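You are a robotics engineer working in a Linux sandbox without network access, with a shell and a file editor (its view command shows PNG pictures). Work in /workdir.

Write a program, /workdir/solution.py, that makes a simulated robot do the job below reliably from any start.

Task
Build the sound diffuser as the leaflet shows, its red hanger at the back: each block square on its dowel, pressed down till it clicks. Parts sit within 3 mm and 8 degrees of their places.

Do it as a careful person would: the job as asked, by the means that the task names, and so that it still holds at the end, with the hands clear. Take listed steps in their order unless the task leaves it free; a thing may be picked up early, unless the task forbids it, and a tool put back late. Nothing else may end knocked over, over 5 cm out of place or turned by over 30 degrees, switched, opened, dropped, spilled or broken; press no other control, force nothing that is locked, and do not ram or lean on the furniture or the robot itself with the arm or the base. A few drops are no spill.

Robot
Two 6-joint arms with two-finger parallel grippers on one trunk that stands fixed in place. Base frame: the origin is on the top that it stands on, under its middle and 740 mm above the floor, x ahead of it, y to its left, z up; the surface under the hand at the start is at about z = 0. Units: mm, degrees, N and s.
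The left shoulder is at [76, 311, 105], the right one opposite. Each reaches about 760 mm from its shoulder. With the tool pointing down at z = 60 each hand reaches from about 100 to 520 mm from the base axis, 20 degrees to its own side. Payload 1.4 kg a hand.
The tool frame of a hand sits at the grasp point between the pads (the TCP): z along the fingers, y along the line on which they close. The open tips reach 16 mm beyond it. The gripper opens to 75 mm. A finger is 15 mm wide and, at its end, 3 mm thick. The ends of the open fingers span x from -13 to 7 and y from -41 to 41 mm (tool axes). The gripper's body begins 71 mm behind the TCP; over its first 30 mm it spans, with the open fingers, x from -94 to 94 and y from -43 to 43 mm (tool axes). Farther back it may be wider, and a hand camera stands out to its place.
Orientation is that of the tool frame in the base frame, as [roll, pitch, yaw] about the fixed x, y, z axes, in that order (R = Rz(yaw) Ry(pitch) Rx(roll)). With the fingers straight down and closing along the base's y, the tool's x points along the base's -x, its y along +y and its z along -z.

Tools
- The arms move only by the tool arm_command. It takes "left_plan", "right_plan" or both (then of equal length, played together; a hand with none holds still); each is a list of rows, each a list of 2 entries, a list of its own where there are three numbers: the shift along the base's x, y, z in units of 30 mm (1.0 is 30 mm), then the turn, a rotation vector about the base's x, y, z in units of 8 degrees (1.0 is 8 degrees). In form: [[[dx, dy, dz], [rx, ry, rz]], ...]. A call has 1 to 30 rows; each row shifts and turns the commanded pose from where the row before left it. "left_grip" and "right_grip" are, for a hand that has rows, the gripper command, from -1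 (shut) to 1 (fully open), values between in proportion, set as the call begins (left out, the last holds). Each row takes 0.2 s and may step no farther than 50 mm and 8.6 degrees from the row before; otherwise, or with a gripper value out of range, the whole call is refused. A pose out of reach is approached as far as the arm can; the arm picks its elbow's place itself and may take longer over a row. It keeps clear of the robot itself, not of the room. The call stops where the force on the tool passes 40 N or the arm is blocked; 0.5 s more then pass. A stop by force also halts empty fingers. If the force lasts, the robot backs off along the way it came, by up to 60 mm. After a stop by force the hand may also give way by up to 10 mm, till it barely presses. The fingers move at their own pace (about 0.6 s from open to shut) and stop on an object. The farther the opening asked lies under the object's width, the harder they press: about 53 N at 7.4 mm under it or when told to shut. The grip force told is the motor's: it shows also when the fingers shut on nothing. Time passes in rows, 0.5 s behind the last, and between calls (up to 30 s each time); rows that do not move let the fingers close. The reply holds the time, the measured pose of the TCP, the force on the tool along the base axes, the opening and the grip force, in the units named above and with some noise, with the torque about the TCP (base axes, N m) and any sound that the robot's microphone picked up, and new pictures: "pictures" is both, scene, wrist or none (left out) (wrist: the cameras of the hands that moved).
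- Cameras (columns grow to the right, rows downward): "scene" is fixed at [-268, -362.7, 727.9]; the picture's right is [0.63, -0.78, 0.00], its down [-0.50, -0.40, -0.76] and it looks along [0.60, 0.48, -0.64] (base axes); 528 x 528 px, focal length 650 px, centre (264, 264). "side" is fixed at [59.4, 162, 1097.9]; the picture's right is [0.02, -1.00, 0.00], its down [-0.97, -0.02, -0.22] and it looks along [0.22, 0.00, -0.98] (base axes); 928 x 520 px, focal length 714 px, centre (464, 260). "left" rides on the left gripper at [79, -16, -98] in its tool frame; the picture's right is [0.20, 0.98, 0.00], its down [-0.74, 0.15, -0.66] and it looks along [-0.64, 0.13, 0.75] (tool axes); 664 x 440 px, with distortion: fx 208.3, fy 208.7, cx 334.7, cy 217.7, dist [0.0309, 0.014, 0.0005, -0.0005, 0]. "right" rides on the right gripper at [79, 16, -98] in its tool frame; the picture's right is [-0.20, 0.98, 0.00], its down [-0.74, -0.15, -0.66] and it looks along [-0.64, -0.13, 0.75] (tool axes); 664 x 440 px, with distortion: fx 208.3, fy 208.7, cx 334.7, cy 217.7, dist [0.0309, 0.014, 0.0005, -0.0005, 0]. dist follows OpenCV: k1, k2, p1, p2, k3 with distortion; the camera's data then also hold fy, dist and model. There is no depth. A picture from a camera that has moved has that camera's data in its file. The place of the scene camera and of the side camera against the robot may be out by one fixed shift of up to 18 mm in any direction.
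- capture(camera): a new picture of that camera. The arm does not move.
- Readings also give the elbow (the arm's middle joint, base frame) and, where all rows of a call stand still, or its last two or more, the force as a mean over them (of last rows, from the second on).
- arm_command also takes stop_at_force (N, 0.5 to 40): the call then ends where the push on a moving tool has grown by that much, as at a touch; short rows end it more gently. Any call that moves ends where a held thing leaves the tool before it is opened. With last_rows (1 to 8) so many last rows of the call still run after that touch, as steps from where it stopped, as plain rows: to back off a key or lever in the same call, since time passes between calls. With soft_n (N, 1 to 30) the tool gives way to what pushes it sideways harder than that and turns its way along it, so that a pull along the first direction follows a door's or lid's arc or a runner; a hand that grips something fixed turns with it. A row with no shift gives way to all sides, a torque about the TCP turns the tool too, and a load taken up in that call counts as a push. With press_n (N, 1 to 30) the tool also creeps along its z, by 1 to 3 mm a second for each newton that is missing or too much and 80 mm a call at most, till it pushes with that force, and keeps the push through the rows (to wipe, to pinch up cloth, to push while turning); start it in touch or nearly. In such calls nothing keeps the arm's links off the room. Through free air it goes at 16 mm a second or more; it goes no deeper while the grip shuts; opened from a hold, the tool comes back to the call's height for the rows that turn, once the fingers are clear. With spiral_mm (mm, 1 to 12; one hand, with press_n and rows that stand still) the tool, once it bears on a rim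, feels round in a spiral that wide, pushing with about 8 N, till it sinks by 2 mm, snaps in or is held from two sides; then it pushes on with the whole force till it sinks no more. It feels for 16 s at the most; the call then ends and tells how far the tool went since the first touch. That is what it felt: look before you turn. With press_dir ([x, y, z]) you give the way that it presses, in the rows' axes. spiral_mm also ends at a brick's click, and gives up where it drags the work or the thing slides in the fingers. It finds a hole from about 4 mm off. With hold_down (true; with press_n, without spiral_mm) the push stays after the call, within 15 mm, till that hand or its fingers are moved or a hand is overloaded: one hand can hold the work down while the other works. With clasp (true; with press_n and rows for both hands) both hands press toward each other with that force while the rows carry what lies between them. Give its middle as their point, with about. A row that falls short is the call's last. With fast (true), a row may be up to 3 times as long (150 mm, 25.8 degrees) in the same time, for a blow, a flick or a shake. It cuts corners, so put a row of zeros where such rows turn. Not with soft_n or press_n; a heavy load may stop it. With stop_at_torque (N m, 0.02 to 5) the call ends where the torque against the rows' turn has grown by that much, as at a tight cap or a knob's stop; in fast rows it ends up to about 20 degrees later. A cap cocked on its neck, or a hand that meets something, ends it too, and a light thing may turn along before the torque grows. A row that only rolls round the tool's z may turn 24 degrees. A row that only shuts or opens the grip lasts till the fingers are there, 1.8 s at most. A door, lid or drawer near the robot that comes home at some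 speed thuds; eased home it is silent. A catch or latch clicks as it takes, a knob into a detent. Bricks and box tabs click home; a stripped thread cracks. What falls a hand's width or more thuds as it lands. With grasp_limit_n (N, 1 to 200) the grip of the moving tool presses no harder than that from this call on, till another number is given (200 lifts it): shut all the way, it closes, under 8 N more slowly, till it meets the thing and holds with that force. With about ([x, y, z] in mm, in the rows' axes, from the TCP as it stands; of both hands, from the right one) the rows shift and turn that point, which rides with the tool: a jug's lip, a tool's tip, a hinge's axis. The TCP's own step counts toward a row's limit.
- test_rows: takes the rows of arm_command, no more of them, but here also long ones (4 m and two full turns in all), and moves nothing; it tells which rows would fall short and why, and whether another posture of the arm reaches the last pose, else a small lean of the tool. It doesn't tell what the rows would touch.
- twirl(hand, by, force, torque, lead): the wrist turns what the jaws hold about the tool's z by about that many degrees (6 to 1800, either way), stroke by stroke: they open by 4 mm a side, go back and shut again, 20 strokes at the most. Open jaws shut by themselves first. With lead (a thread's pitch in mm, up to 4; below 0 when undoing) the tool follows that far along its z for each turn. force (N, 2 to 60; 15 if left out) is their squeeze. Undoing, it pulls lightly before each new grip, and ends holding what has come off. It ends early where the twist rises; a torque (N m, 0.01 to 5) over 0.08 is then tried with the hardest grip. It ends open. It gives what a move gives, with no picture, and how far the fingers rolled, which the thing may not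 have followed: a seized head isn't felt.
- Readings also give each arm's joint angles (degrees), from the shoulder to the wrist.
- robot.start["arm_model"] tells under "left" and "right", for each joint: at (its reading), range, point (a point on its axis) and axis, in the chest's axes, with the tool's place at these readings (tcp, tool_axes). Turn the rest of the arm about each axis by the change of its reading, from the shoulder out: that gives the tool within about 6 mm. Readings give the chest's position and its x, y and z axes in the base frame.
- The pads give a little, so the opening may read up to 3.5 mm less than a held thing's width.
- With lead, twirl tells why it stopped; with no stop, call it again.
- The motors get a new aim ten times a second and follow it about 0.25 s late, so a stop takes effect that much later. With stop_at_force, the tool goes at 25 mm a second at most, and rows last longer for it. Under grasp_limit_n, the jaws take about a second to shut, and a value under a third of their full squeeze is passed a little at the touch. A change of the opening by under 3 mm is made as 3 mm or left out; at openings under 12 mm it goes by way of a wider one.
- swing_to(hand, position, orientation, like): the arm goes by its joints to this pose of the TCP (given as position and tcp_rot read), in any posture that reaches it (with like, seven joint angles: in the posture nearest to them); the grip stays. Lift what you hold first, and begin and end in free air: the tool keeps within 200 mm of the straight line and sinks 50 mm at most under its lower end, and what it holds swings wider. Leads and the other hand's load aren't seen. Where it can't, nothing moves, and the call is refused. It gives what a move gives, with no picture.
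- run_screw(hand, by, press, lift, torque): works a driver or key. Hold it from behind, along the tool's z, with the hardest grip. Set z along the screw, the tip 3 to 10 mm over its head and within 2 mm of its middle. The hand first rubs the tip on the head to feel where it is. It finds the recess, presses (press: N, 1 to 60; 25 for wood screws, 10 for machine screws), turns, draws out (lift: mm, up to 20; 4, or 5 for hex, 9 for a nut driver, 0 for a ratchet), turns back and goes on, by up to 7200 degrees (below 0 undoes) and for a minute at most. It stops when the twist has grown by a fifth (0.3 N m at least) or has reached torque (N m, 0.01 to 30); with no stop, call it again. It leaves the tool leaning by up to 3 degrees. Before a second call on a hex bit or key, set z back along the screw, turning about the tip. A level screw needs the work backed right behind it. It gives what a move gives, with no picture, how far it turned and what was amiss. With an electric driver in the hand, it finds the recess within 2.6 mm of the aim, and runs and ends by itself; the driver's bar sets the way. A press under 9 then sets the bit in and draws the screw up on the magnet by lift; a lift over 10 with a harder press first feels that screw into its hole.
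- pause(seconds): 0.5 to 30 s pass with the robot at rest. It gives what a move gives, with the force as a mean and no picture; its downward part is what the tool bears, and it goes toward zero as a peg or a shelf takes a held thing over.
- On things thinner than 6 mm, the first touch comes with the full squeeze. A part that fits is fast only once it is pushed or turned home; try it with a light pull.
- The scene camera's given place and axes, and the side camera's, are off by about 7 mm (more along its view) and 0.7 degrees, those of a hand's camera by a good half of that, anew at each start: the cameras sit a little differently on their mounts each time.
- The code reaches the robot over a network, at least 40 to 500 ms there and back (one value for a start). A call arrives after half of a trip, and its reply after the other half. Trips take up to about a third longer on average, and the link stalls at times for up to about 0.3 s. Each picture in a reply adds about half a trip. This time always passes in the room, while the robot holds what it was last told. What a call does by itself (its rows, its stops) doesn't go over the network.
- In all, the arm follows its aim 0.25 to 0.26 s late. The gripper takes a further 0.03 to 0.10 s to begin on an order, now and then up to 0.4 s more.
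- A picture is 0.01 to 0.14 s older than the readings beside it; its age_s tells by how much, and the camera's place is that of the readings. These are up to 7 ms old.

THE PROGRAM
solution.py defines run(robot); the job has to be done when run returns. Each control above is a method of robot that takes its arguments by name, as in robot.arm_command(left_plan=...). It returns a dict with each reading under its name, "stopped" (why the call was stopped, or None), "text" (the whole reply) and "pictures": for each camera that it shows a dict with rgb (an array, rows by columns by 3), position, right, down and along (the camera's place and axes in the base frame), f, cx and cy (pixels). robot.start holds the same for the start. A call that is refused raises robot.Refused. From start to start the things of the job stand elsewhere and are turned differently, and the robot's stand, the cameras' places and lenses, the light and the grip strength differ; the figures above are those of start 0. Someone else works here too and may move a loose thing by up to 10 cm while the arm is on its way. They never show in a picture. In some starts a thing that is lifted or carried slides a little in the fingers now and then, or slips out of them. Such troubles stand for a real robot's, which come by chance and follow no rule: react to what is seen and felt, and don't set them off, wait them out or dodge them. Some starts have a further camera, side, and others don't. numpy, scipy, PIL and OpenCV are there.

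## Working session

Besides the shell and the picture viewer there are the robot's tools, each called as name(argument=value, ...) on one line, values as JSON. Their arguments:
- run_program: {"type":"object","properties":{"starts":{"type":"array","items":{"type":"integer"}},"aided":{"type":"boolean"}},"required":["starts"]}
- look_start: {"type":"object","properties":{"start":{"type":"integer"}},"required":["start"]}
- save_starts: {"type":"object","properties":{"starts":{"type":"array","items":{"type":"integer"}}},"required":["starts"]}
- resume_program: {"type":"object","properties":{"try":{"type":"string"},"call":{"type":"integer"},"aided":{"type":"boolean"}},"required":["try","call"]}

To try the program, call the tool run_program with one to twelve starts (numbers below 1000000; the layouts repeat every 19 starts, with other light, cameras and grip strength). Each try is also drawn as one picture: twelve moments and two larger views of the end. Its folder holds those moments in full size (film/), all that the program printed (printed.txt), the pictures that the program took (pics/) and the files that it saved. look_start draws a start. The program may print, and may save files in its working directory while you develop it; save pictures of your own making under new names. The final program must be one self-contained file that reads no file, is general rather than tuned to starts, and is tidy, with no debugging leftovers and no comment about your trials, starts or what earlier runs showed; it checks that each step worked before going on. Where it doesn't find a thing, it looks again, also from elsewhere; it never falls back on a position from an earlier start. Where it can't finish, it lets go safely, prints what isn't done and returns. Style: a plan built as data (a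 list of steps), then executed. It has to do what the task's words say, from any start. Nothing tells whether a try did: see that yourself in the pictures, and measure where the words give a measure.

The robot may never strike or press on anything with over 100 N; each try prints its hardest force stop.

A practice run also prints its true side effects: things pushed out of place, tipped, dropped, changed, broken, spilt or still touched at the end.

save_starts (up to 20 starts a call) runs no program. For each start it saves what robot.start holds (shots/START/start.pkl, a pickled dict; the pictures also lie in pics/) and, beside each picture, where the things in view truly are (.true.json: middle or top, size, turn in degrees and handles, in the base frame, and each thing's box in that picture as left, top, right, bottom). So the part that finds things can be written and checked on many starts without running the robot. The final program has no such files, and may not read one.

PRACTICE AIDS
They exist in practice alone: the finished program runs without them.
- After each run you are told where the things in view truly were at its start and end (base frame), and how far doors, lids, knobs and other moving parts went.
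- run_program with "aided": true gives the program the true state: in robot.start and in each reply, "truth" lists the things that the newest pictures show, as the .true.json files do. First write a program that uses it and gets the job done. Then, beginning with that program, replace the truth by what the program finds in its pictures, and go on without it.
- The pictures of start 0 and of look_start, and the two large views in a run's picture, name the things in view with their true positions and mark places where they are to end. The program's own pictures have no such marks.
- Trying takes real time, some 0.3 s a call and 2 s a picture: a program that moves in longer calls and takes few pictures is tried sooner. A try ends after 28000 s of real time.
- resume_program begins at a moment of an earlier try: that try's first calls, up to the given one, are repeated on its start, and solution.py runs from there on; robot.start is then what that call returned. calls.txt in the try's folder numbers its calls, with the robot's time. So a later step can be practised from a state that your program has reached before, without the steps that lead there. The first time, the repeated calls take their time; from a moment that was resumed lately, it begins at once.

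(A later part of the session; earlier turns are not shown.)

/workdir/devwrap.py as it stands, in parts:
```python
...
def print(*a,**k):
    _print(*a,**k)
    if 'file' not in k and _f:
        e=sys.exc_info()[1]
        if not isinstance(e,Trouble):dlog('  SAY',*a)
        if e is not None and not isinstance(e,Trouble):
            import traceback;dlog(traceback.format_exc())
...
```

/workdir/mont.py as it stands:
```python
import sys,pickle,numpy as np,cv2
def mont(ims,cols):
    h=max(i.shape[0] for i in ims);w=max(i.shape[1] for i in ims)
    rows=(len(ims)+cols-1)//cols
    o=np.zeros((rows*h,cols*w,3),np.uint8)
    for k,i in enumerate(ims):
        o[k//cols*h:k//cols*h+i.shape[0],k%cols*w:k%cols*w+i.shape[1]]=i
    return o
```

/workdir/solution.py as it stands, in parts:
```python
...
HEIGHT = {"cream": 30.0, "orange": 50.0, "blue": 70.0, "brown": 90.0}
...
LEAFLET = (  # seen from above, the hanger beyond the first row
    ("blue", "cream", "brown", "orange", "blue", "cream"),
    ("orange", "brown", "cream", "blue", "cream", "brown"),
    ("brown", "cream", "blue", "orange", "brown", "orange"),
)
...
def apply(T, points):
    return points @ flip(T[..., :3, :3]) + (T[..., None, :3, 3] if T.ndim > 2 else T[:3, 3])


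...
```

run_program(starts=[124,125,126,127,128,129,130,131,132,133], aided=false)

```text
start 124: the program ran to its end; ended at 1508 s after 788 calls; force stops 0; side effects: none; picture: runs/029_start124/film.png
truly, at the start (base frame, mm): diffuser panel middle [278.0, 71.0, 14.0], turned -1.0 degrees; brown diffuser block middle [384.0, 529.0, 20.0], turned -80.0 degrees; brown diffuser block middle [435.0, -81.0, 51.0], turned -81.0 degrees; brown diffuser block middle [439.0, 389.0, 26.0], turned -100.0 degrees; brown diffuser block middle [439.0, -155.0, 51.0], turned -91.0 degrees; brown diffuser block middle [439.0, 291.0, 51.0], turned -93.0 degrees; blue diffuser block middle [443.0, -229.0, 41.0], turned -82.0 degrees; blue diffuser block middle [308.0, 522.0, 20.0], turned -70.0 degrees; blue diffuser block middle [361.0, -85.0, 41.0], turned -82.0 degrees; blue diffuser block middle [350.0, 356.0, 26.0], turned -87.0 degrees; orange diffuser block middle [365.0, -159.0, 31.0], turned -87.0 degrees; orange diffuser block middle [365.0, 291.0, 31.0], turned -93.0 degrees; orange diffuser block middle [361.0, -354.0, 20.0], turned 21.0 degrees; orange diffuser block middle [291.0, 439.0, 31.0], turned -93.0 degrees; cream diffuser block middle [287.0, -89.0, 21.0], turned -88.0 degrees; cream diffuser block middle [291.0, 365.0, 21.0], turned -90.0 degrees
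truly, at the end (base frame, mm): diffuser panel middle [319.0, 105.0, 14.0], turned -90.0 degrees; brown diffuser block middle [262.0, 209.0, 59.0], turned 91.0 degrees; brown diffuser block middle [263.0, 41.0, 59.0], turned -89.0 degrees; brown diffuser block middle [304.0, 167.0, 59.0], turned 91.0 degrees; brown diffuser block middle [306.0, -1.0, 59.0], turned -180.0 degrees; brown diffuser block middle [347.0, 126.0, 59.0], turned -90.0 degrees; blue diffuser block middle [347.0, 42.0, 49.0], turned -89.0 degrees; blue diffuser block middle [346.0, 210.0, 49.0], turned -90.0 degrees; blue diffuser block middle [305.0, 83.0, 49.0], turned -89.0 degrees; blue diffuser block middle [263.0, 125.0, 49.0], turned 91.0 degrees; orange diffuser block middle [264.0, -1.0, 39.0], turned 1.0 degrees; orange diffuser block middle [347.0, 84.0, 39.0], turned -179.0 degrees; orange diffuser block middle [263.0, 83.0, 39.0], turned -89.0 degrees; orange diffuser block middle [304.0, 209.0, 39.0], turned -179.0 degrees; cream diffuser block middle [346.0, 168.0, 29.0], turned -90.0 degrees; cream diffuser block middle [262.0, 167.0, 29.0], turned -90.0 degrees
Trying again: something isn't where it was.
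Trying again: a block has slipped out of the left hand.
The diffuser is built.

start 125: the program ran to its end; ended at 1511 s after 859 calls; force stops 0; side effects: none; picture: runs/029_start125/film.png
truly, at the start (base frame, mm): diffuser panel middle [323.0, 260.0, 14.0], turned 11.0 degrees; brown diffuser block middle [425.0, 676.0, 20.0], turned 165.0 degrees; brown diffuser block middle [453.0, 28.0, 51.0], turned -88.0 degrees; brown diffuser block middle [439.0, 515.0, 51.0], turned -86.0 degrees; brown diffuser block middle [448.0, -46.0, 51.0], turned -97.0 degrees; brown diffuser block middle [439.0, 441.0, 51.0], turned -93.0 degrees; blue diffuser block middle [443.0, -120.0, 41.0], turned -88.0 degrees; blue diffuser block middle [374.0, 602.0, 26.0], turned -170.0 degrees; blue diffuser block middle [379.0, 33.0, 41.0], turned -89.0 degrees; blue diffuser block middle [365.0, 515.0, 41.0], turned -86.0 degrees; orange diffuser block middle [357.0, -96.0, 26.0], turned -179.0 degrees; orange diffuser block middle [365.0, 441.0, 31.0], turned -93.0 degrees; orange diffuser block middle [414.0, -219.0, 20.0], turned 143.0 degrees; orange diffuser block middle [250.0, 675.0, 20.0], turned -78.0 degrees; cream diffuser block middle [305.0, 37.0, 21.0], turned -94.0 degrees; cream diffuser block middle [301.0, 529.0, 21.0], turned -17.0 degrees
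truly, at the end (base frame, mm): diffuser panel middle [351.0, 235.0, 14.0], turned -89.0 degrees; brown diffuser block middle [293.0, 339.0, 59.0], turned -179.0 degrees; brown diffuser block middle [338.0, 130.0, 59.0], turned 4.0 degrees; brown diffuser block middle [336.0, 297.0, 59.0], turned -89.0 degrees; brown diffuser block middle [296.0, 171.0, 59.0], turned -89.0 degrees; brown diffuser block middle [379.0, 256.0, 59.0], turned -179.0 degrees; blue diffuser block middle [295.0, 255.0, 49.0], turned -180.0 degrees; blue diffuser block middle [377.0, 340.0, 49.0], turned 91.0 degrees; blue diffuser block middle [380.0, 172.0, 49.0], turned -179.0 degrees; blue diffuser block middle [337.0, 214.0, 49.0], turned -90.0 degrees; orange diffuser block middle [379.0, 214.0, 39.0], turned 91.0 degrees; orange diffuser block middle [295.0, 213.0, 39.0], turned -90.0 degrees; orange diffuser block middle [296.0, 129.0, 39.0], turned 1.0 degrees; orange diffuser block middle [335.0, 339.0, 39.0], turned -179.0 degrees; cream diffuser block middle [378.0, 298.0, 29.0], turned -89.0 degrees; cream diffuser block middle [294.0, 297.0, 29.0], turned 1.0 degrees
The diffuser is built.

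start 126: the program ran to its end; ended at 1681 s after 853 calls; force stops 0; side effects: none; picture: runs/029_start126/film.png
truly, at the start (base frame, mm): diffuser panel middle [331.0, 176.0, 14.0], turned 37.0 degrees; brown diffuser block middle [429.0, 615.0, 20.0], turned -3.0 degrees; brown diffuser block middle [439.0, -31.0, 51.0], turned -84.0 degrees; brown diffuser block middle [439.0, 465.0, 51.0], turned -86.0 degrees; brown diffuser block middle [442.0, -112.0, 26.0], turned -79.0 degrees; brown diffuser block middle [439.0, 391.0, 51.0], turned -93.0 degrees; blue diffuser block middle [431.0, -262.0, 20.0], turned 93.0 degrees; blue diffuser block middle [386.0, 534.0, 26.0], turned -22.0 degrees; blue diffuser block middle [365.0, -31.0, 41.0], turned -86.0 degrees; blue diffuser block middle [365.0, 465.0, 41.0], turned -86.0 degrees; orange diffuser block middle [365.0, -105.0, 31.0], turned -90.0 degrees; orange diffuser block middle [365.0, 391.0, 31.0], turned -93.0 degrees; orange diffuser block middle [365.0, -179.0, 31.0], turned -93.0 degrees; orange diffuser block middle [291.0, 539.0, 31.0], turned -93.0 degrees; cream diffuser block middle [291.0, -31.0, 21.0], turned -91.0 degrees; cream diffuser block middle [302.0, 454.0, 21.0], turned -69.0 degrees
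truly, at the end (base frame, mm): diffuser panel middle [303.0, 155.0, 14.0], turned -90.0 degrees; brown diffuser block middle [288.0, 50.0, 59.0], turned 180.0 degrees; brown diffuser block middle [247.0, 92.0, 59.0], turned 0.0 degrees; brown diffuser block middle [332.0, 175.0, 59.0], turned -90.0 degrees; brown diffuser block middle [290.0, 218.0, 59.0], turned -90.0 degrees; brown diffuser block middle [248.0, 260.0, 59.0], turned -90.0 degrees; blue diffuser block middle [248.0, 176.0, 49.0], turned 0.0 degrees; blue diffuser block middle [332.0, 259.0, 49.0], turned -89.0 degrees; blue diffuser block middle [331.0, 91.0, 49.0], turned -179.0 degrees; blue diffuser block middle [289.0, 134.0, 49.0], turned -90.0 degrees; orange diffuser block middle [247.0, 134.0, 39.0], turned -90.0 degrees; orange diffuser block middle [290.0, 260.0, 39.0], turned -89.0 degrees; orange diffuser block middle [246.0, 50.0, 39.0], turned -90.0 degrees; orange diffuser block middle [331.0, 133.0, 39.0], turned -179.0 degrees; cream diffuser block middle [248.0, 218.0, 29.0], turned -89.0 degrees; cream diffuser block middle [290.0, 176.0, 29.0], turned -90.0 degrees
The diffuser is built.

start 127: the program ran to its end; ended at 1283 s after 682 calls; force stops 0; side effects: none; picture: runs/029_start127/film.png
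truly, at the start (base frame, mm): diffuser panel middle [316.0, 260.0, 14.0], turned -19.0 degrees; brown diffuser block middle [439.0, 589.0, 51.0], turned -88.0 degrees; brown diffuser block middle [426.0, 35.0, 51.0], turned -86.0 degrees; brown diffuser block middle [439.0, 515.0, 51.0], turned -86.0 degrees; brown diffuser block middle [425.0, -39.0, 51.0], turned -95.0 degrees; brown diffuser block middle [439.0, 441.0, 51.0], turned -93.0 degrees; blue diffuser block middle [449.0, -219.0, 20.0], turned -166.0 degrees; blue diffuser block middle [360.0, 676.0, 20.0], turned -163.0 degrees; blue diffuser block middle [352.0, 37.0, 41.0], turned -87.0 degrees; blue diffuser block middle [365.0, 515.0, 41.0], turned -86.0 degrees; orange diffuser block middle [351.0, -37.0, 31.0], turned -92.0 degrees; orange diffuser block middle [365.0, 441.0, 31.0], turned -93.0 degrees; orange diffuser block middle [339.0, -120.0, 26.0], turned -82.0 degrees; orange diffuser block middle [313.0, 582.0, 26.0], turned 135.0 degrees; cream diffuser block middle [278.0, 39.0, 21.0], turned -92.0 degrees; cream diffuser block middle [291.0, 515.0, 21.0], turned -90.0 degrees
truly, at the end (base frame, mm): diffuser panel middle [345.0, 242.0, 14.0], turned -90.0 degrees; brown diffuser block middle [288.0, 346.0, 59.0], turned -89.0 degrees; brown diffuser block middle [331.0, 137.0, 59.0], turned -89.0 degrees; brown diffuser block middle [372.0, 263.0, 59.0], turned -89.0 degrees; brown diffuser block middle [289.0, 178.0, 59.0], turned 0.0 degrees; brown diffuser block middle [330.0, 305.0, 59.0], turned -180.0 degrees; blue diffuser block middle [288.0, 262.0, 49.0], turned -90.0 degrees; blue diffuser block middle [331.0, 221.0, 49.0], turned 90.0 degrees; blue diffuser block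 middle [373.0, 179.0, 49.0], turned -180.0 degrees; blue diffuser block middle [372.0, 347.0, 49.0], turned -90.0 degrees; orange diffuser block middle [289.0, 136.0, 39.0], turned -90.0 degrees; orange diffuser block middle [330.0, 347.0, 39.0], turned -90.0 degrees; orange diffuser block middle [289.0, 220.0, 39.0], turned 1.0 degrees; orange diffuser block middle [373.0, 221.0, 39.0], turned -179.0 degrees; cream diffuser block middle [330.0, 263.0, 29.0], turned -180.0 degrees; cream diffuser block middle [331.0, 179.0, 29.0], turned -90.0 degrees
The diffuser is built.

start 128: the program ran to its end; ended at 1785 s after 873 calls; force stops 0; side effects: none; picture: runs/029_start128/film.png
truly, at the start (base frame, mm): diffuser panel middle [304.0, 106.0, 14.0], turned 173.0 degrees; brown diffuser block middle [396.0, 572.0, 22.0], turned 172.0 degrees; brown diffuser block middle [382.0, -66.0, 51.0], turned -81.0 degrees; brown diffuser block middle [378.0, 439.0, 26.0], turned -88.0 degrees; brown diffuser block middle [387.0, -140.0, 51.0], turned -90.0 degrees; brown diffuser block middle [380.0, 341.0, 54.0], turned -93.0 degrees; blue diffuser block middle [391.0, -214.0, 41.0], turned -81.0 degrees; blue diffuser block middle [296.0, 576.0, 20.0], turned 175.0 degrees; blue diffuser block middle [308.0, -71.0, 41.0], turned -82.0 degrees; blue diffuser block middle [301.0, 420.0, 26.0], turned 1.0 degrees; orange diffuser block middle [313.0, -144.0, 31.0], turned -87.0 degrees; orange diffuser block middle [315.0, 341.0, 31.0], turned -93.0 degrees; orange diffuser block middle [274.0, -305.0, 20.0], turned -172.0 degrees; orange diffuser block middle [197.0, 580.0, 20.0], turned -158.0 degrees; cream diffuser block middle [234.0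, -75.0, 21.0], turned -87.0 degrees; cream diffuser block middle [241.0, 415.0, 21.0], turned -90.0 degrees
truly, at the end (base frame, mm): diffuser panel middle [349.0, 130.0, 14.0], turned -90.0 degrees; brown diffuser block middle [293.0, 235.0, 59.0], turned -90.0 degrees; brown diffuser block middle [335.0, 25.0, 59.0], turned 0.0 degrees; brown diffuser block middle [335.0, 193.0, 59.0], turned -91.0 degrees; brown diffuser block middle [293.0, 67.0, 59.0], turned -90.0 degrees; brown diffuser block middle [377.0, 151.0, 59.0], turned -91.0 degrees; blue diffuser block middle [377.0, 67.0, 49.0], turned -90.0 degrees; blue diffuser block middle [377.0, 235.0, 49.0], turned 90.0 degrees; blue diffuser block middle [335.0, 109.0, 49.0], turned -90.0 degrees; blue diffuser block middle [293.0, 151.0, 49.0], turned 89.0 degrees; orange diffuser block middle [293.0, 109.0, 39.0], turned -90.0 degrees; orange diffuser block middle [377.0, 109.0, 39.0], turned -90.0 degrees; orange diffuser block middle [293.0, 25.0, 39.0], turned -89.0 degrees; orange diffuser block middle [335.0, 235.0, 39.0], turned -180.0 degrees; cream diffuser block middle [377.0, 193.0, 29.0], turned -90.0 degrees; cream diffuser block middle [293.0, 193.0, 29.0], turned -90.0 degrees
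Trying again: a block has slipped out of the right hand.
Trying again: a block has slipped out of the right hand.
The diffuser is built.

start 129: the program ran to its end; ended at 1462 s after 811 calls; force stops 0; side effects: none; picture: runs/029_start129/film.png
truly, at the start (base frame, mm): diffuser panel middle [273.0, 82.0, 14.0], turned -24.0 degrees; brown diffuser block middle [439.0, 439.0, 51.0], turned -88.0 degrees; brown diffuser block middle [441.0, -119.0, 51.0], turned -82.0 degrees; brown diffuser block middle [439.0, 365.0, 51.0], turned -86.0 degrees; brown diffuser block middle [429.0, -201.0, 26.0], turned 41.0 degrees; brown diffuser block middle [439.0, 291.0, 51.0], turned -93.0 degrees; blue diffuser block middle [447.0, -267.0, 41.0], turned -82.0 degrees; blue diffuser block middle [363.0, 527.0, 20.0], turned -15.0 degrees; blue diffuser block middle [367.0, -122.0, 41.0], turned -83.0 degrees; blue diffuser block middle [365.0, 365.0, 41.0], turned -86.0 degrees; orange diffuser block middle [369.0, -182.0, 26.0], turned 82.0 degrees; orange diffuser block middle [365.0, 291.0, 31.0], turned -93.0 degrees; orange diffuser block middle [393.0, -364.0, 20.0], turned -91.0 degrees; orange diffuser block middle [251.0, 520.0, 20.0], turned -87.0 degrees; cream diffuser block middle [304.0, -118.0, 21.0], turned 113.0 degrees; cream diffuser block middle [291.0, 365.0, 21.0], turned -90.0 degrees
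truly, at the end (base frame, mm): diffuser panel middle [346.0, 83.0, 14.0], turned -88.0 degrees; brown diffuser block middle [287.0, 186.0, 59.0], turned -88.0 degrees; brown diffuser block middle [336.0, -22.0, 59.0], turned -88.0 degrees; brown diffuser block middle [374.0, 105.0, 59.0], turned -88.0 degrees; brown diffuser block middle [293.0, 18.0, 59.0], turned -88.0 degrees; brown diffuser block middle [330.0, 146.0, 59.0], turned -89.0 degrees; blue diffuser block middle [377.0, 21.0, 49.0], turned 2.0 degrees; blue diffuser block middle [371.0, 189.0, 49.0], turned 92.0 degrees; blue diffuser block middle [333.0, 62.0, 49.0], turned -88.0 degrees; blue diffuser block middle [290.0, 102.0, 49.0], turned -178.0 degrees; orange diffuser block middle [375.0, 63.0, 39.0], turned 2.0 degrees; orange diffuser block middle [329.0, 188.0, 39.0], turned -88.0 degrees; orange diffuser block middle [294.0, -24.0, 39.0], turned -177.0 degrees; orange diffuser block middle [291.0, 60.0, 39.0], turned 92.0 degrees; cream diffuser block middle [332.0, 104.0, 29.0], turned -178.0 degrees; cream diffuser block middle [288.0, 144.0, 29.0], turned -88.0 degrees
The diffuser is built.

start 130: the program ran to its end; ended at 1503 s after 879 calls; force stops 0; side effects: none; picture: runs/029_start130/film.png
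truly, at the start (base frame, mm): diffuser panel middle [300.0, 187.0, 14.0], turned -4.0 degrees; brown diffuser block middle [349.0, 586.0, 26.0], turned -17.0 degrees; brown diffuser block middle [389.0, 19.0, 51.0], turned -84.0 degrees; brown diffuser block middle [389.0, 515.0, 51.0], turned -86.0 degrees; brown diffuser block middle [389.0, -55.0, 51.0], turned -94.0 degrees; brown diffuser block middle [389.0, 441.0, 51.0], turned -93.0 degrees; blue diffuser block middle [254.0, -205.0, 20.0], turned 175.0 degrees; blue diffuser block middle [350.0, 672.0, 20.0], turned 160.0 degrees; blue diffuser block middle [315.0, 19.0, 41.0], turned -86.0 degrees; blue diffuser block middle [322.0, 526.0, 26.0], turned 99.0 degrees; orange diffuser block middle [315.0, -55.0, 31.0], turned -90.0 degrees; orange diffuser block middle [315.0, 441.0, 31.0], turned -93.0 degrees; orange diffuser block middle [315.0, -129.0, 31.0], turned -93.0 degrees; orange diffuser block middle [241.0, 589.0, 31.0], turned -93.0 degrees; cream diffuser block middle [241.0, 19.0, 21.0], turned -91.0 degrees; cream diffuser block middle [241.0, 515.0, 21.0], turned -90.0 degrees
truly, at the end (base frame, mm): diffuser panel middle [334.0, 216.0, 14.0], turned -90.0 degrees; brown diffuser block middle [362.0, 237.0, 59.0], turned 180.0 degrees; brown diffuser block middle [278.0, 153.0, 59.0], turned -90.0 degrees; brown diffuser block middle [279.0, 321.0, 59.0], turned -91.0 degrees; brown diffuser block middle [320.0, 111.0, 59.0], turned 1.0 degrees; brown diffuser block middle [321.0, 279.0, 59.0], turned 180.0 degrees; blue diffuser block middle [278.0, 237.0, 49.0], turned -90.0 degrees; blue diffuser block middle [363.0, 321.0, 49.0], turned 180.0 degrees; blue diffuser block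 middle [362.0, 153.0, 49.0], turned -180.0 degrees; blue diffuser block middle [320.0, 195.0, 49.0], turned 90.0 degrees; orange diffuser block middle [278.0, 195.0, 39.0], turned -90.0 degrees; orange diffuser block middle [362.0, 195.0, 39.0], turned -90.0 degrees; orange diffuser block middle [278.0, 111.0, 39.0], turned 0.0 degrees; orange diffuser block middle [321.0, 321.0, 39.0], turned 179.0 degrees; cream diffuser block middle [279.0, 279.0, 29.0], turned -91.0 degrees; cream diffuser block middle [320.0, 153.0, 29.0], turned 180.0 degrees
Trying again: the cream block doesn't rest as it seemed to.
Trying again: the right arm was stopped: out of reach.
Trying again: a block has slipped out of the left hand.
The diffuser is built.

start 131: the program ran to its end; ended at 1601 s after 843 calls; force stops 0; side effects: none; picture: runs/029_start131/film.png
truly, at the start (base frame, mm): diffuser panel middle [331.0, 131.0, 14.0], turned -162.0 degrees; brown diffuser block middle [439.0, 562.0, 20.0], turned -14.0 degrees; brown diffuser block middle [439.0, -81.0, 51.0], turned -84.0 degrees; brown diffuser block middle [439.0, 415.0, 51.0], turned -86.0 degrees; brown diffuser block middle [439.0, -155.0, 51.0], turned -94.0 degrees; brown diffuser block middle [439.0, 341.0, 51.0], turned -93.0 degrees; blue diffuser block middle [439.0, -229.0, 41.0], turned -85.0 degrees; blue diffuser block middle [343.0, 483.0, 26.0], turned -111.0 degrees; blue diffuser block middle [365.0, -81.0, 41.0], turned -86.0 degrees; blue diffuser block middle [365.0, 415.0, 41.0], turned -86.0 degrees; orange diffuser block middle [373.0, -169.0, 26.0], turned -26.0 degrees; orange diffuser block middle [365.0, 341.0, 31.0], turned -93.0 degrees; orange diffuser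 block middle [384.0, -313.0, 20.0], turned 18.0 degrees; orange diffuser block middle [305.0, 575.0, 20.0], turned -18.0 degrees; cream diffuser block middle [291.0, -81.0, 21.0], turned -91.0 degrees; cream diffuser block middle [291.0, 415.0, 21.0], turned -90.0 degrees
truly, at the end (base frame, mm): diffuser panel middle [351.0, 116.0, 14.0], turned -91.0 degrees; brown diffuser block middle [296.0, 222.0, 59.0], turned 179.0 degrees; brown diffuser block middle [335.0, 11.0, 59.0], turned 0.0 degrees; brown diffuser block middle [338.0, 179.0, 59.0], turned -91.0 degrees; brown diffuser block middle [294.0, 54.0, 59.0], turned -90.0 degrees; brown diffuser block middle [379.0, 137.0, 59.0], turned 180.0 degrees; blue diffuser block middle [378.0, 53.0, 49.0], turned -91.0 degrees; blue diffuser block middle [380.0, 221.0, 49.0], turned 89.0 degrees; blue diffuser block middle [337.0, 95.0, 49.0], turned -91.0 degrees; blue diffuser block middle [295.0, 138.0, 49.0], turned 180.0 degrees; orange diffuser block middle [293.0, 12.0, 39.0], turned 0.0 degrees; orange diffuser block middle [295.0, 96.0, 39.0], turned -91.0 degrees; orange diffuser block middle [379.0, 95.0, 39.0], turned -1.0 degrees; orange diffuser block middle [338.0, 221.0, 39.0], turned 90.0 degrees; cream diffuser block middle [380.0, 179.0, 29.0], turned -91.0 degrees; cream diffuser block middle [296.0, 180.0, 29.0], turned 179.0 degrees
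Trying again: a block has slipped out of the left hand.
Trying again: a block has slipped out of the left hand.
The diffuser is built.

start 132: the program ran to its end; ended at 1423 s after 815 calls; force stops 0; side effects: none; picture: runs/029_start132/film.png
truly, at the start (base frame, mm): diffuser panel middle [310.0, 180.0, 14.0], turned -30.0 degrees; brown diffuser block middle [439.0, 539.0, 51.0], turned -88.0 degrees; brown diffuser block middle [439.0, -31.0, 51.0], turned -84.0 degrees; brown diffuser block middle [439.0, 465.0, 51.0], turned -86.0 degrees; brown diffuser block middle [439.0, -105.0, 51.0], turned -94.0 degrees; brown diffuser block middle [439.0, 391.0, 51.0], turned -93.0 degrees; blue diffuser block middle [458.0, -253.0, 20.0], turned 2.0 degrees; blue diffuser block middle [379.0, 614.0, 20.0], turned -5.0 degrees; blue diffuser block middle [365.0, -31.0, 41.0], turned -86.0 degrees; blue diffuser block middle [365.0, 465.0, 41.0], turned -86.0 degrees; orange diffuser block middle [365.0, -105.0, 31.0], turned -90.0 degrees; orange diffuser block middle [365.0, 391.0, 31.0], turned -93.0 degrees; orange diffuser block middle [344.0, -268.0, 20.0], turned -77.0 degrees; orange diffuser block middle [272.0, 617.0, 20.0], turned -119.0 degrees; cream diffuser block middle [309.0, -37.0, 21.0], turned -9.0 degrees; cream diffuser block middle [291.0, 465.0, 21.0], turned -90.0 degrees
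truly, at the end (base frame, mm): diffuser panel middle [340.0, 167.0, 14.0], turned -91.0 degrees; brown diffuser block middle [285.0, 273.0, 59.0], turned -90.0 degrees; brown diffuser block middle [325.0, 62.0, 59.0], turned -1.0 degrees; brown diffuser block middle [326.0, 230.0, 59.0], turned -90.0 degrees; brown diffuser block middle [283.0, 105.0, 59.0], turned -90.0 degrees; brown diffuser block middle [368.0, 188.0, 59.0], turned 179.0 degrees; blue diffuser block middle [326.0, 146.0, 49.0], turned 0.0 degrees; blue diffuser block middle [369.0, 272.0, 49.0], turned 179.0 degrees; blue diffuser block middle [367.0, 104.0, 49.0], turned 179.0 degrees; blue diffuser block middle [284.0, 189.0, 49.0], turned 180.0 degrees; orange diffuser block middle [284.0, 147.0, 39.0], turned -1.0 degrees; orange diffuser block middle [327.0, 272.0, 39.0], turned -90.0 degrees; orange diffuser block middle [283.0, 63.0, 39.0], turned 180.0 degrees; orange diffuser block middle [368.0, 146.0, 39.0], turned 179.0 degrees; cream diffuser block middle [368.0, 230.0, 29.0], turned -1.0 degrees; cream diffuser block middle [284.0, 231.0, 29.0], turned -90.0 degrees
The diffuser is built.

start 133: the program ran to its end; ended at 1936 s after 971 calls; force stops 0; side effects: none; picture: runs/029_start133/film.png
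truly, at the start (base frame, mm): diffuser panel middle [294.0, 184.0, 14.0], turned -90.0 degrees; brown diffuser block middle [439.0, 539.0, 51.0], turned -88.0 degrees; brown diffuser block middle [450.0, -12.0, 51.0], turned -82.0 degrees; brown diffuser block middle [439.0, 465.0, 51.0], turned -86.0 degrees; brown diffuser block middle [453.0, -86.0, 51.0], turned -92.0 degrees; brown diffuser block middle [439.0, 391.0, 51.0], turned -93.0 degrees; blue diffuser block middle [428.0, -252.0, 20.0], turned 0.0 degrees; blue diffuser block middle [391.0, 628.0, 20.0], turned -3.0 degrees; blue diffuser block middle [376.0, -15.0, 41.0], turned -83.0 degrees; blue diffuser block middle [365.0, 465.0, 41.0], turned -86.0 degrees; orange diffuser block middle [379.0, -89.0, 31.0], turned -88.0 degrees; orange diffuser block middle [375.0, 397.0, 26.0], turned 7.0 degrees; orange diffuser block middle [382.0, -163.0, 31.0], turned -91.0 degrees; orange diffuser block middle [278.0, 620.0, 20.0], turned 133.0 degrees; cream diffuser block middle [302.0, -18.0, 21.0], turned -89.0 degrees; cream diffuser block middle [291.0, 465.0, 21.0], turned -90.0 degrees
truly, at the end (base frame, mm): diffuser panel middle [347.0, 180.0, 14.0], turned -90.0 degrees; brown diffuser block middle [333.0, 242.0, 59.0], turned -90.0 degrees; brown diffuser block middle [334.0, 74.0, 59.0], turned 1.0 degrees; brown diffuser block middle [290.0, 284.0, 59.0], turned -90.0 degrees; brown diffuser block middle [292.0, 116.0, 59.0], turned -89.0 degrees; brown diffuser block middle [375.0, 201.0, 59.0], turned -89.0 degrees; blue diffuser block middle [333.0, 158.0, 49.0], turned 1.0 degrees; blue diffuser block middle [376.0, 117.0, 49.0], turned 1.0 degrees; blue diffuser block middle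 [291.0, 200.0, 49.0], turned -180.0 degrees; blue diffuser block middle [374.0, 285.0, 49.0], turned -89.0 degrees; orange diffuser block middle [291.0, 158.0, 39.0], turned 0.0 degrees; orange diffuser block middle [332.0, 284.0, 39.0], turned 0.0 degrees; orange diffuser block middle [292.0, 74.0, 39.0], turned -180.0 degrees; orange diffuser block middle [375.0, 159.0, 39.0], turned -179.0 degrees; cream diffuser block middle [375.0, 243.0, 29.0], turned -90.0 degrees; cream diffuser block middle [291.0, 242.0, 29.0], turned -90.0 degrees
Trying again: something isn't where it was.
Trying again: a block has slipped out of the left hand.
Trying again: a block has slipped out of the left hand.
Trying again: the brown block doesn't rest as it seemed to.
The diffuser is built.
```

```bash
cd /workdir; ls runs | tail -11; cat ends.py
```

```text
028_start4
029_start124
029_start125
029_start126
029_start127
029_start128
029_start129
029_start130
029_start131
029_start132
029_start133
import sys,glob,cv2,numpy as np
from mont import mont
ims=[]
for d in sys.argv[1:]:
    f=sorted(glob.glob(d+'/pics/*.png'),key=lambda p:int(p.split('/')[-1].split('_')[0]))[-1]
    im=cv2.imread(f);im=np.clip(im*(105/im[:300].mean()),0,255).astype('u1')[20:330,130:540]
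    cv2.putText(im,d.split('start')[-1],(5,20),0,.7,(0,255,255),2);ims.append(im)
cv2.imwrite('tmp/a.png',mont(ims,3))
```

```bash
cd /workdir; export OMP_NUM_THREADS=1; cmp solution.py tmp/core_v26.py && echo "solution.py is the tested file"; python3 ends.py runs/029_start* && echo montage ok
cat > tmp/check29.py <<'EOF'
import numpy as np
from scipy.spatial.transform import Rotation as R
# true end states as reported by run 029: panel; then 5 brown, 4 blue, 4 orange, 2 cream as x y z turn
D={124:"319 105 14 -90;262 209 59 91;263 41 59 -89;304 167 59 91;306 -1 59 -180;347 126 59 -90;347 42 49 -89;346 210 49 -90;305 83 49 -89;263 125 49 91;264 -1 39 1;347 84 39 -179;263 83 39 -89;304 209 39 -179;346 168 29 -90;262 167 29 -90",
125:"351 235 14 -89;293 339 59 -179;338 130 59 4;336 297 59 -89;296 171 59 -89;379 256 59 -179;295 255 49 -180;377 340 49 91;380 172 49 -179;337 214 49 -90;379 214 39 91;295 213 39 -90;296 129 39 1;335 339 39 -179;378 298 29 -89;294 297 29 1",
126:"303 155 14 -90;288 50 59 180;247 92 59 0;332 175 59 -90;290 218 59 -90;248 260 59 -90;248 176 49 0;332 259 49 -89;331 91 49 -179;289 134 49 -90;247 134 39 -90;290 260 39 -89;246 50 39 -90;331 133 39 -179;248 218 29 -89;290 176 29 -90",
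127:"345 242 14 -90;288 346 59 -89;331 137 59 -89;372 263 59 -89;289 178 59 0;330 305 59 -180;288 262 49 -90;331 221 49 90;373 179 49 -180;372 347 49 -90;289 136 39 -90;330 347 39 -90;289 220 39 1;373 221 39 -179;330 263 29 -180;331 179 29 -90",
128:"349 130 14 -90;293 235 59 -90;335 25 59 0;335 193 59 -91;293 67 59 -90;377 151 59 -91;377 67 49 -90;377 235 49 90;335 109 49 -90;293 151 49 89;293 109 39 -90;377 109 39 -90;293 25 39 -89;335 235 39 -180;377 193 29 -90;293 193 29 -90",
129:"346 83 14 -88;287 186 59 -88;336 -22 59 -88;374 105 59 -88;293 18 59 -88;330 146 59 -89;377 21 49 2;371 189 49 92;333 62 49 -88;290 102 49 -178;375 63 39 2;329 188 39 -88;294 -24 39 -177;291 60 39 92;332 104 29 -178;288 144 29 -88",
130:"334 216 14 -90;362 237 59 180;278 153 59 -90;279 321 59 -91;320 111 59 1;321 279 59 180;278 237 49 -90;363 321 49 180;362 153 49 -180;320 195 49 90;278 195 39 -90;362 195 39 -90;278 111 39 0;321 321 39 179;279 279 29 -91;320 153 29 180",
131:"351 116 14 -91;296 222 59 179;335 11 59 0;338 179 59 -91;294 54 59 -90;379 137 59 180;378 53 49 -91;380 221 49 89;337 95 49 -91;295 138 49 180;293 12 39 0;295 96 39 -91;379 95 39 -1;338 221 39 90;380 179 29 -91;296 180 29 179",
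132:"340 167 14 -91;285 273 59 -90;325 62 59 -1;326 230 59 -90;283 105 59 -90;368 188 59 179;326 146 49 0;369 272 49 179;367 104 49 179;284 189 49 180;284 147 39 -1;327 272 39 -90;283 63 39 180;368 146 39 179;368 230 29 -1;284 231 29 -90",
133:"347 180 14 -90;333 242 59 -90;334 74 59 1;290 284 59 -90;292 116 59 -89;375 201 59 -89;333 158 49 1;376 117 49 1;291 200 49 -180;374 285 49 -89;291 158 39 0;332 284 39 0;292 74 39 -180;375 159 39 -179;375 243 29 -90;291 242 29 -90"}
import importlib.util
sp=importlib.util.spec_from_file_location('s','/workdir/solution.py');S=importlib.util.module_from_spec(sp);sp.loader.exec_module(S)
col=['brown']*5+['blue']*4+['orange']*4+['cream']*2
for k,v in D.items():
    a=np.array([r.split() for r in v.split(';')],float);p,b=a[0],a[1:]
    loc=R.from_euler('z',-(p[3]+90),degrees=True).apply(b[:,:3]-p[:3]*(1,1,0))
    row=(28-loc[:,0])/42;c=(105-loc[:,1])/42;ri,ci=np.round(row).astype(int),np.round(c).astype(int)
    ok=all(S.LEAFLET[r][q]==n for r,q,n in zip(ri,ci,col)) and len(set(zip(ri,ci)))==15
    print(k,'pattern',ok,'max off %.1f mm'%(42*np.hypot(row-ri,c-ci)).max(),'z off',abs(b[:,2]-[14+S.HEIGHT[n]/2 for n in col]).max(),'max turn',abs((b[:,3]-p[3]+45)%90-45).max(),'panel',p[3])
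EOF
python3 tmp/check29.py; cat runs/029_start*/printed.txt | sort | uniq -c
```

```text
solution.py is the tested file
montage ok
124 pattern True max off 1.4 mm z off 0.0 max turn 1.0 panel -90.0
125 pattern True max off 0.9 mm z off 0.0 max turn 3.0 panel -89.0
126 pattern True max off 1.4 mm z off 0.0 max turn 1.0 panel -90.0
127 pattern True max off 1.4 mm z off 0.0 max turn 1.0 panel -90.0
128 pattern True max off 0.0 mm z off 0.0 max turn 1.0 panel -90.0
129 pattern True max off 0.9 mm z off 0.0 max turn 1.0 panel -88.0
130 pattern True max off 1.0 mm z off 0.0 max turn 1.0 panel -90.0
131 pattern True max off 1.0 mm z off 0.0 max turn 1.0 panel -91.0
132 pattern True max off 1.2 mm z off 0.0 max turn 1.0 panel -91.0
133 pattern True max off 1.4 mm z off 0.0 max turn 1.0 panel -90.0
     10 The diffuser is built.
      6 Trying again: a block has slipped out of the left hand.
      2 Trying again: a block has slipped out of the right hand.
      2 Trying again: something isn't where it was.
      1 Trying again: the brown block doesn't rest as it seemed to.
      1 Trying again: the cream block doesn't rest as it seemed to.
      1 Trying again: the right arm was stopped: out of reach.
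```

View /workdir/tmp/a.png

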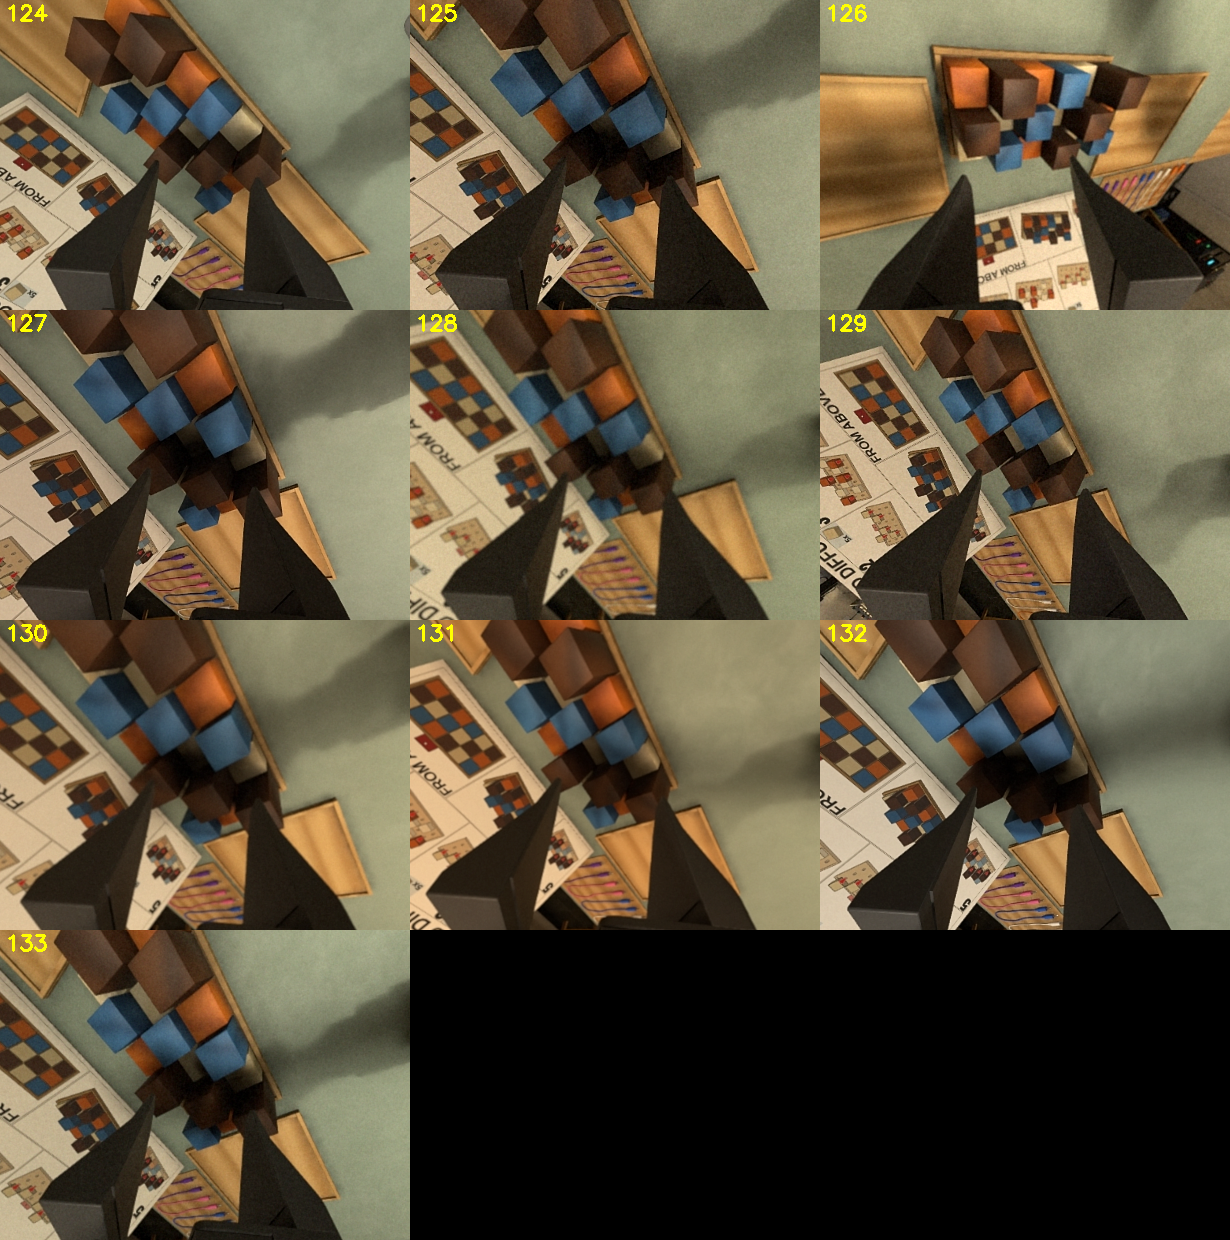

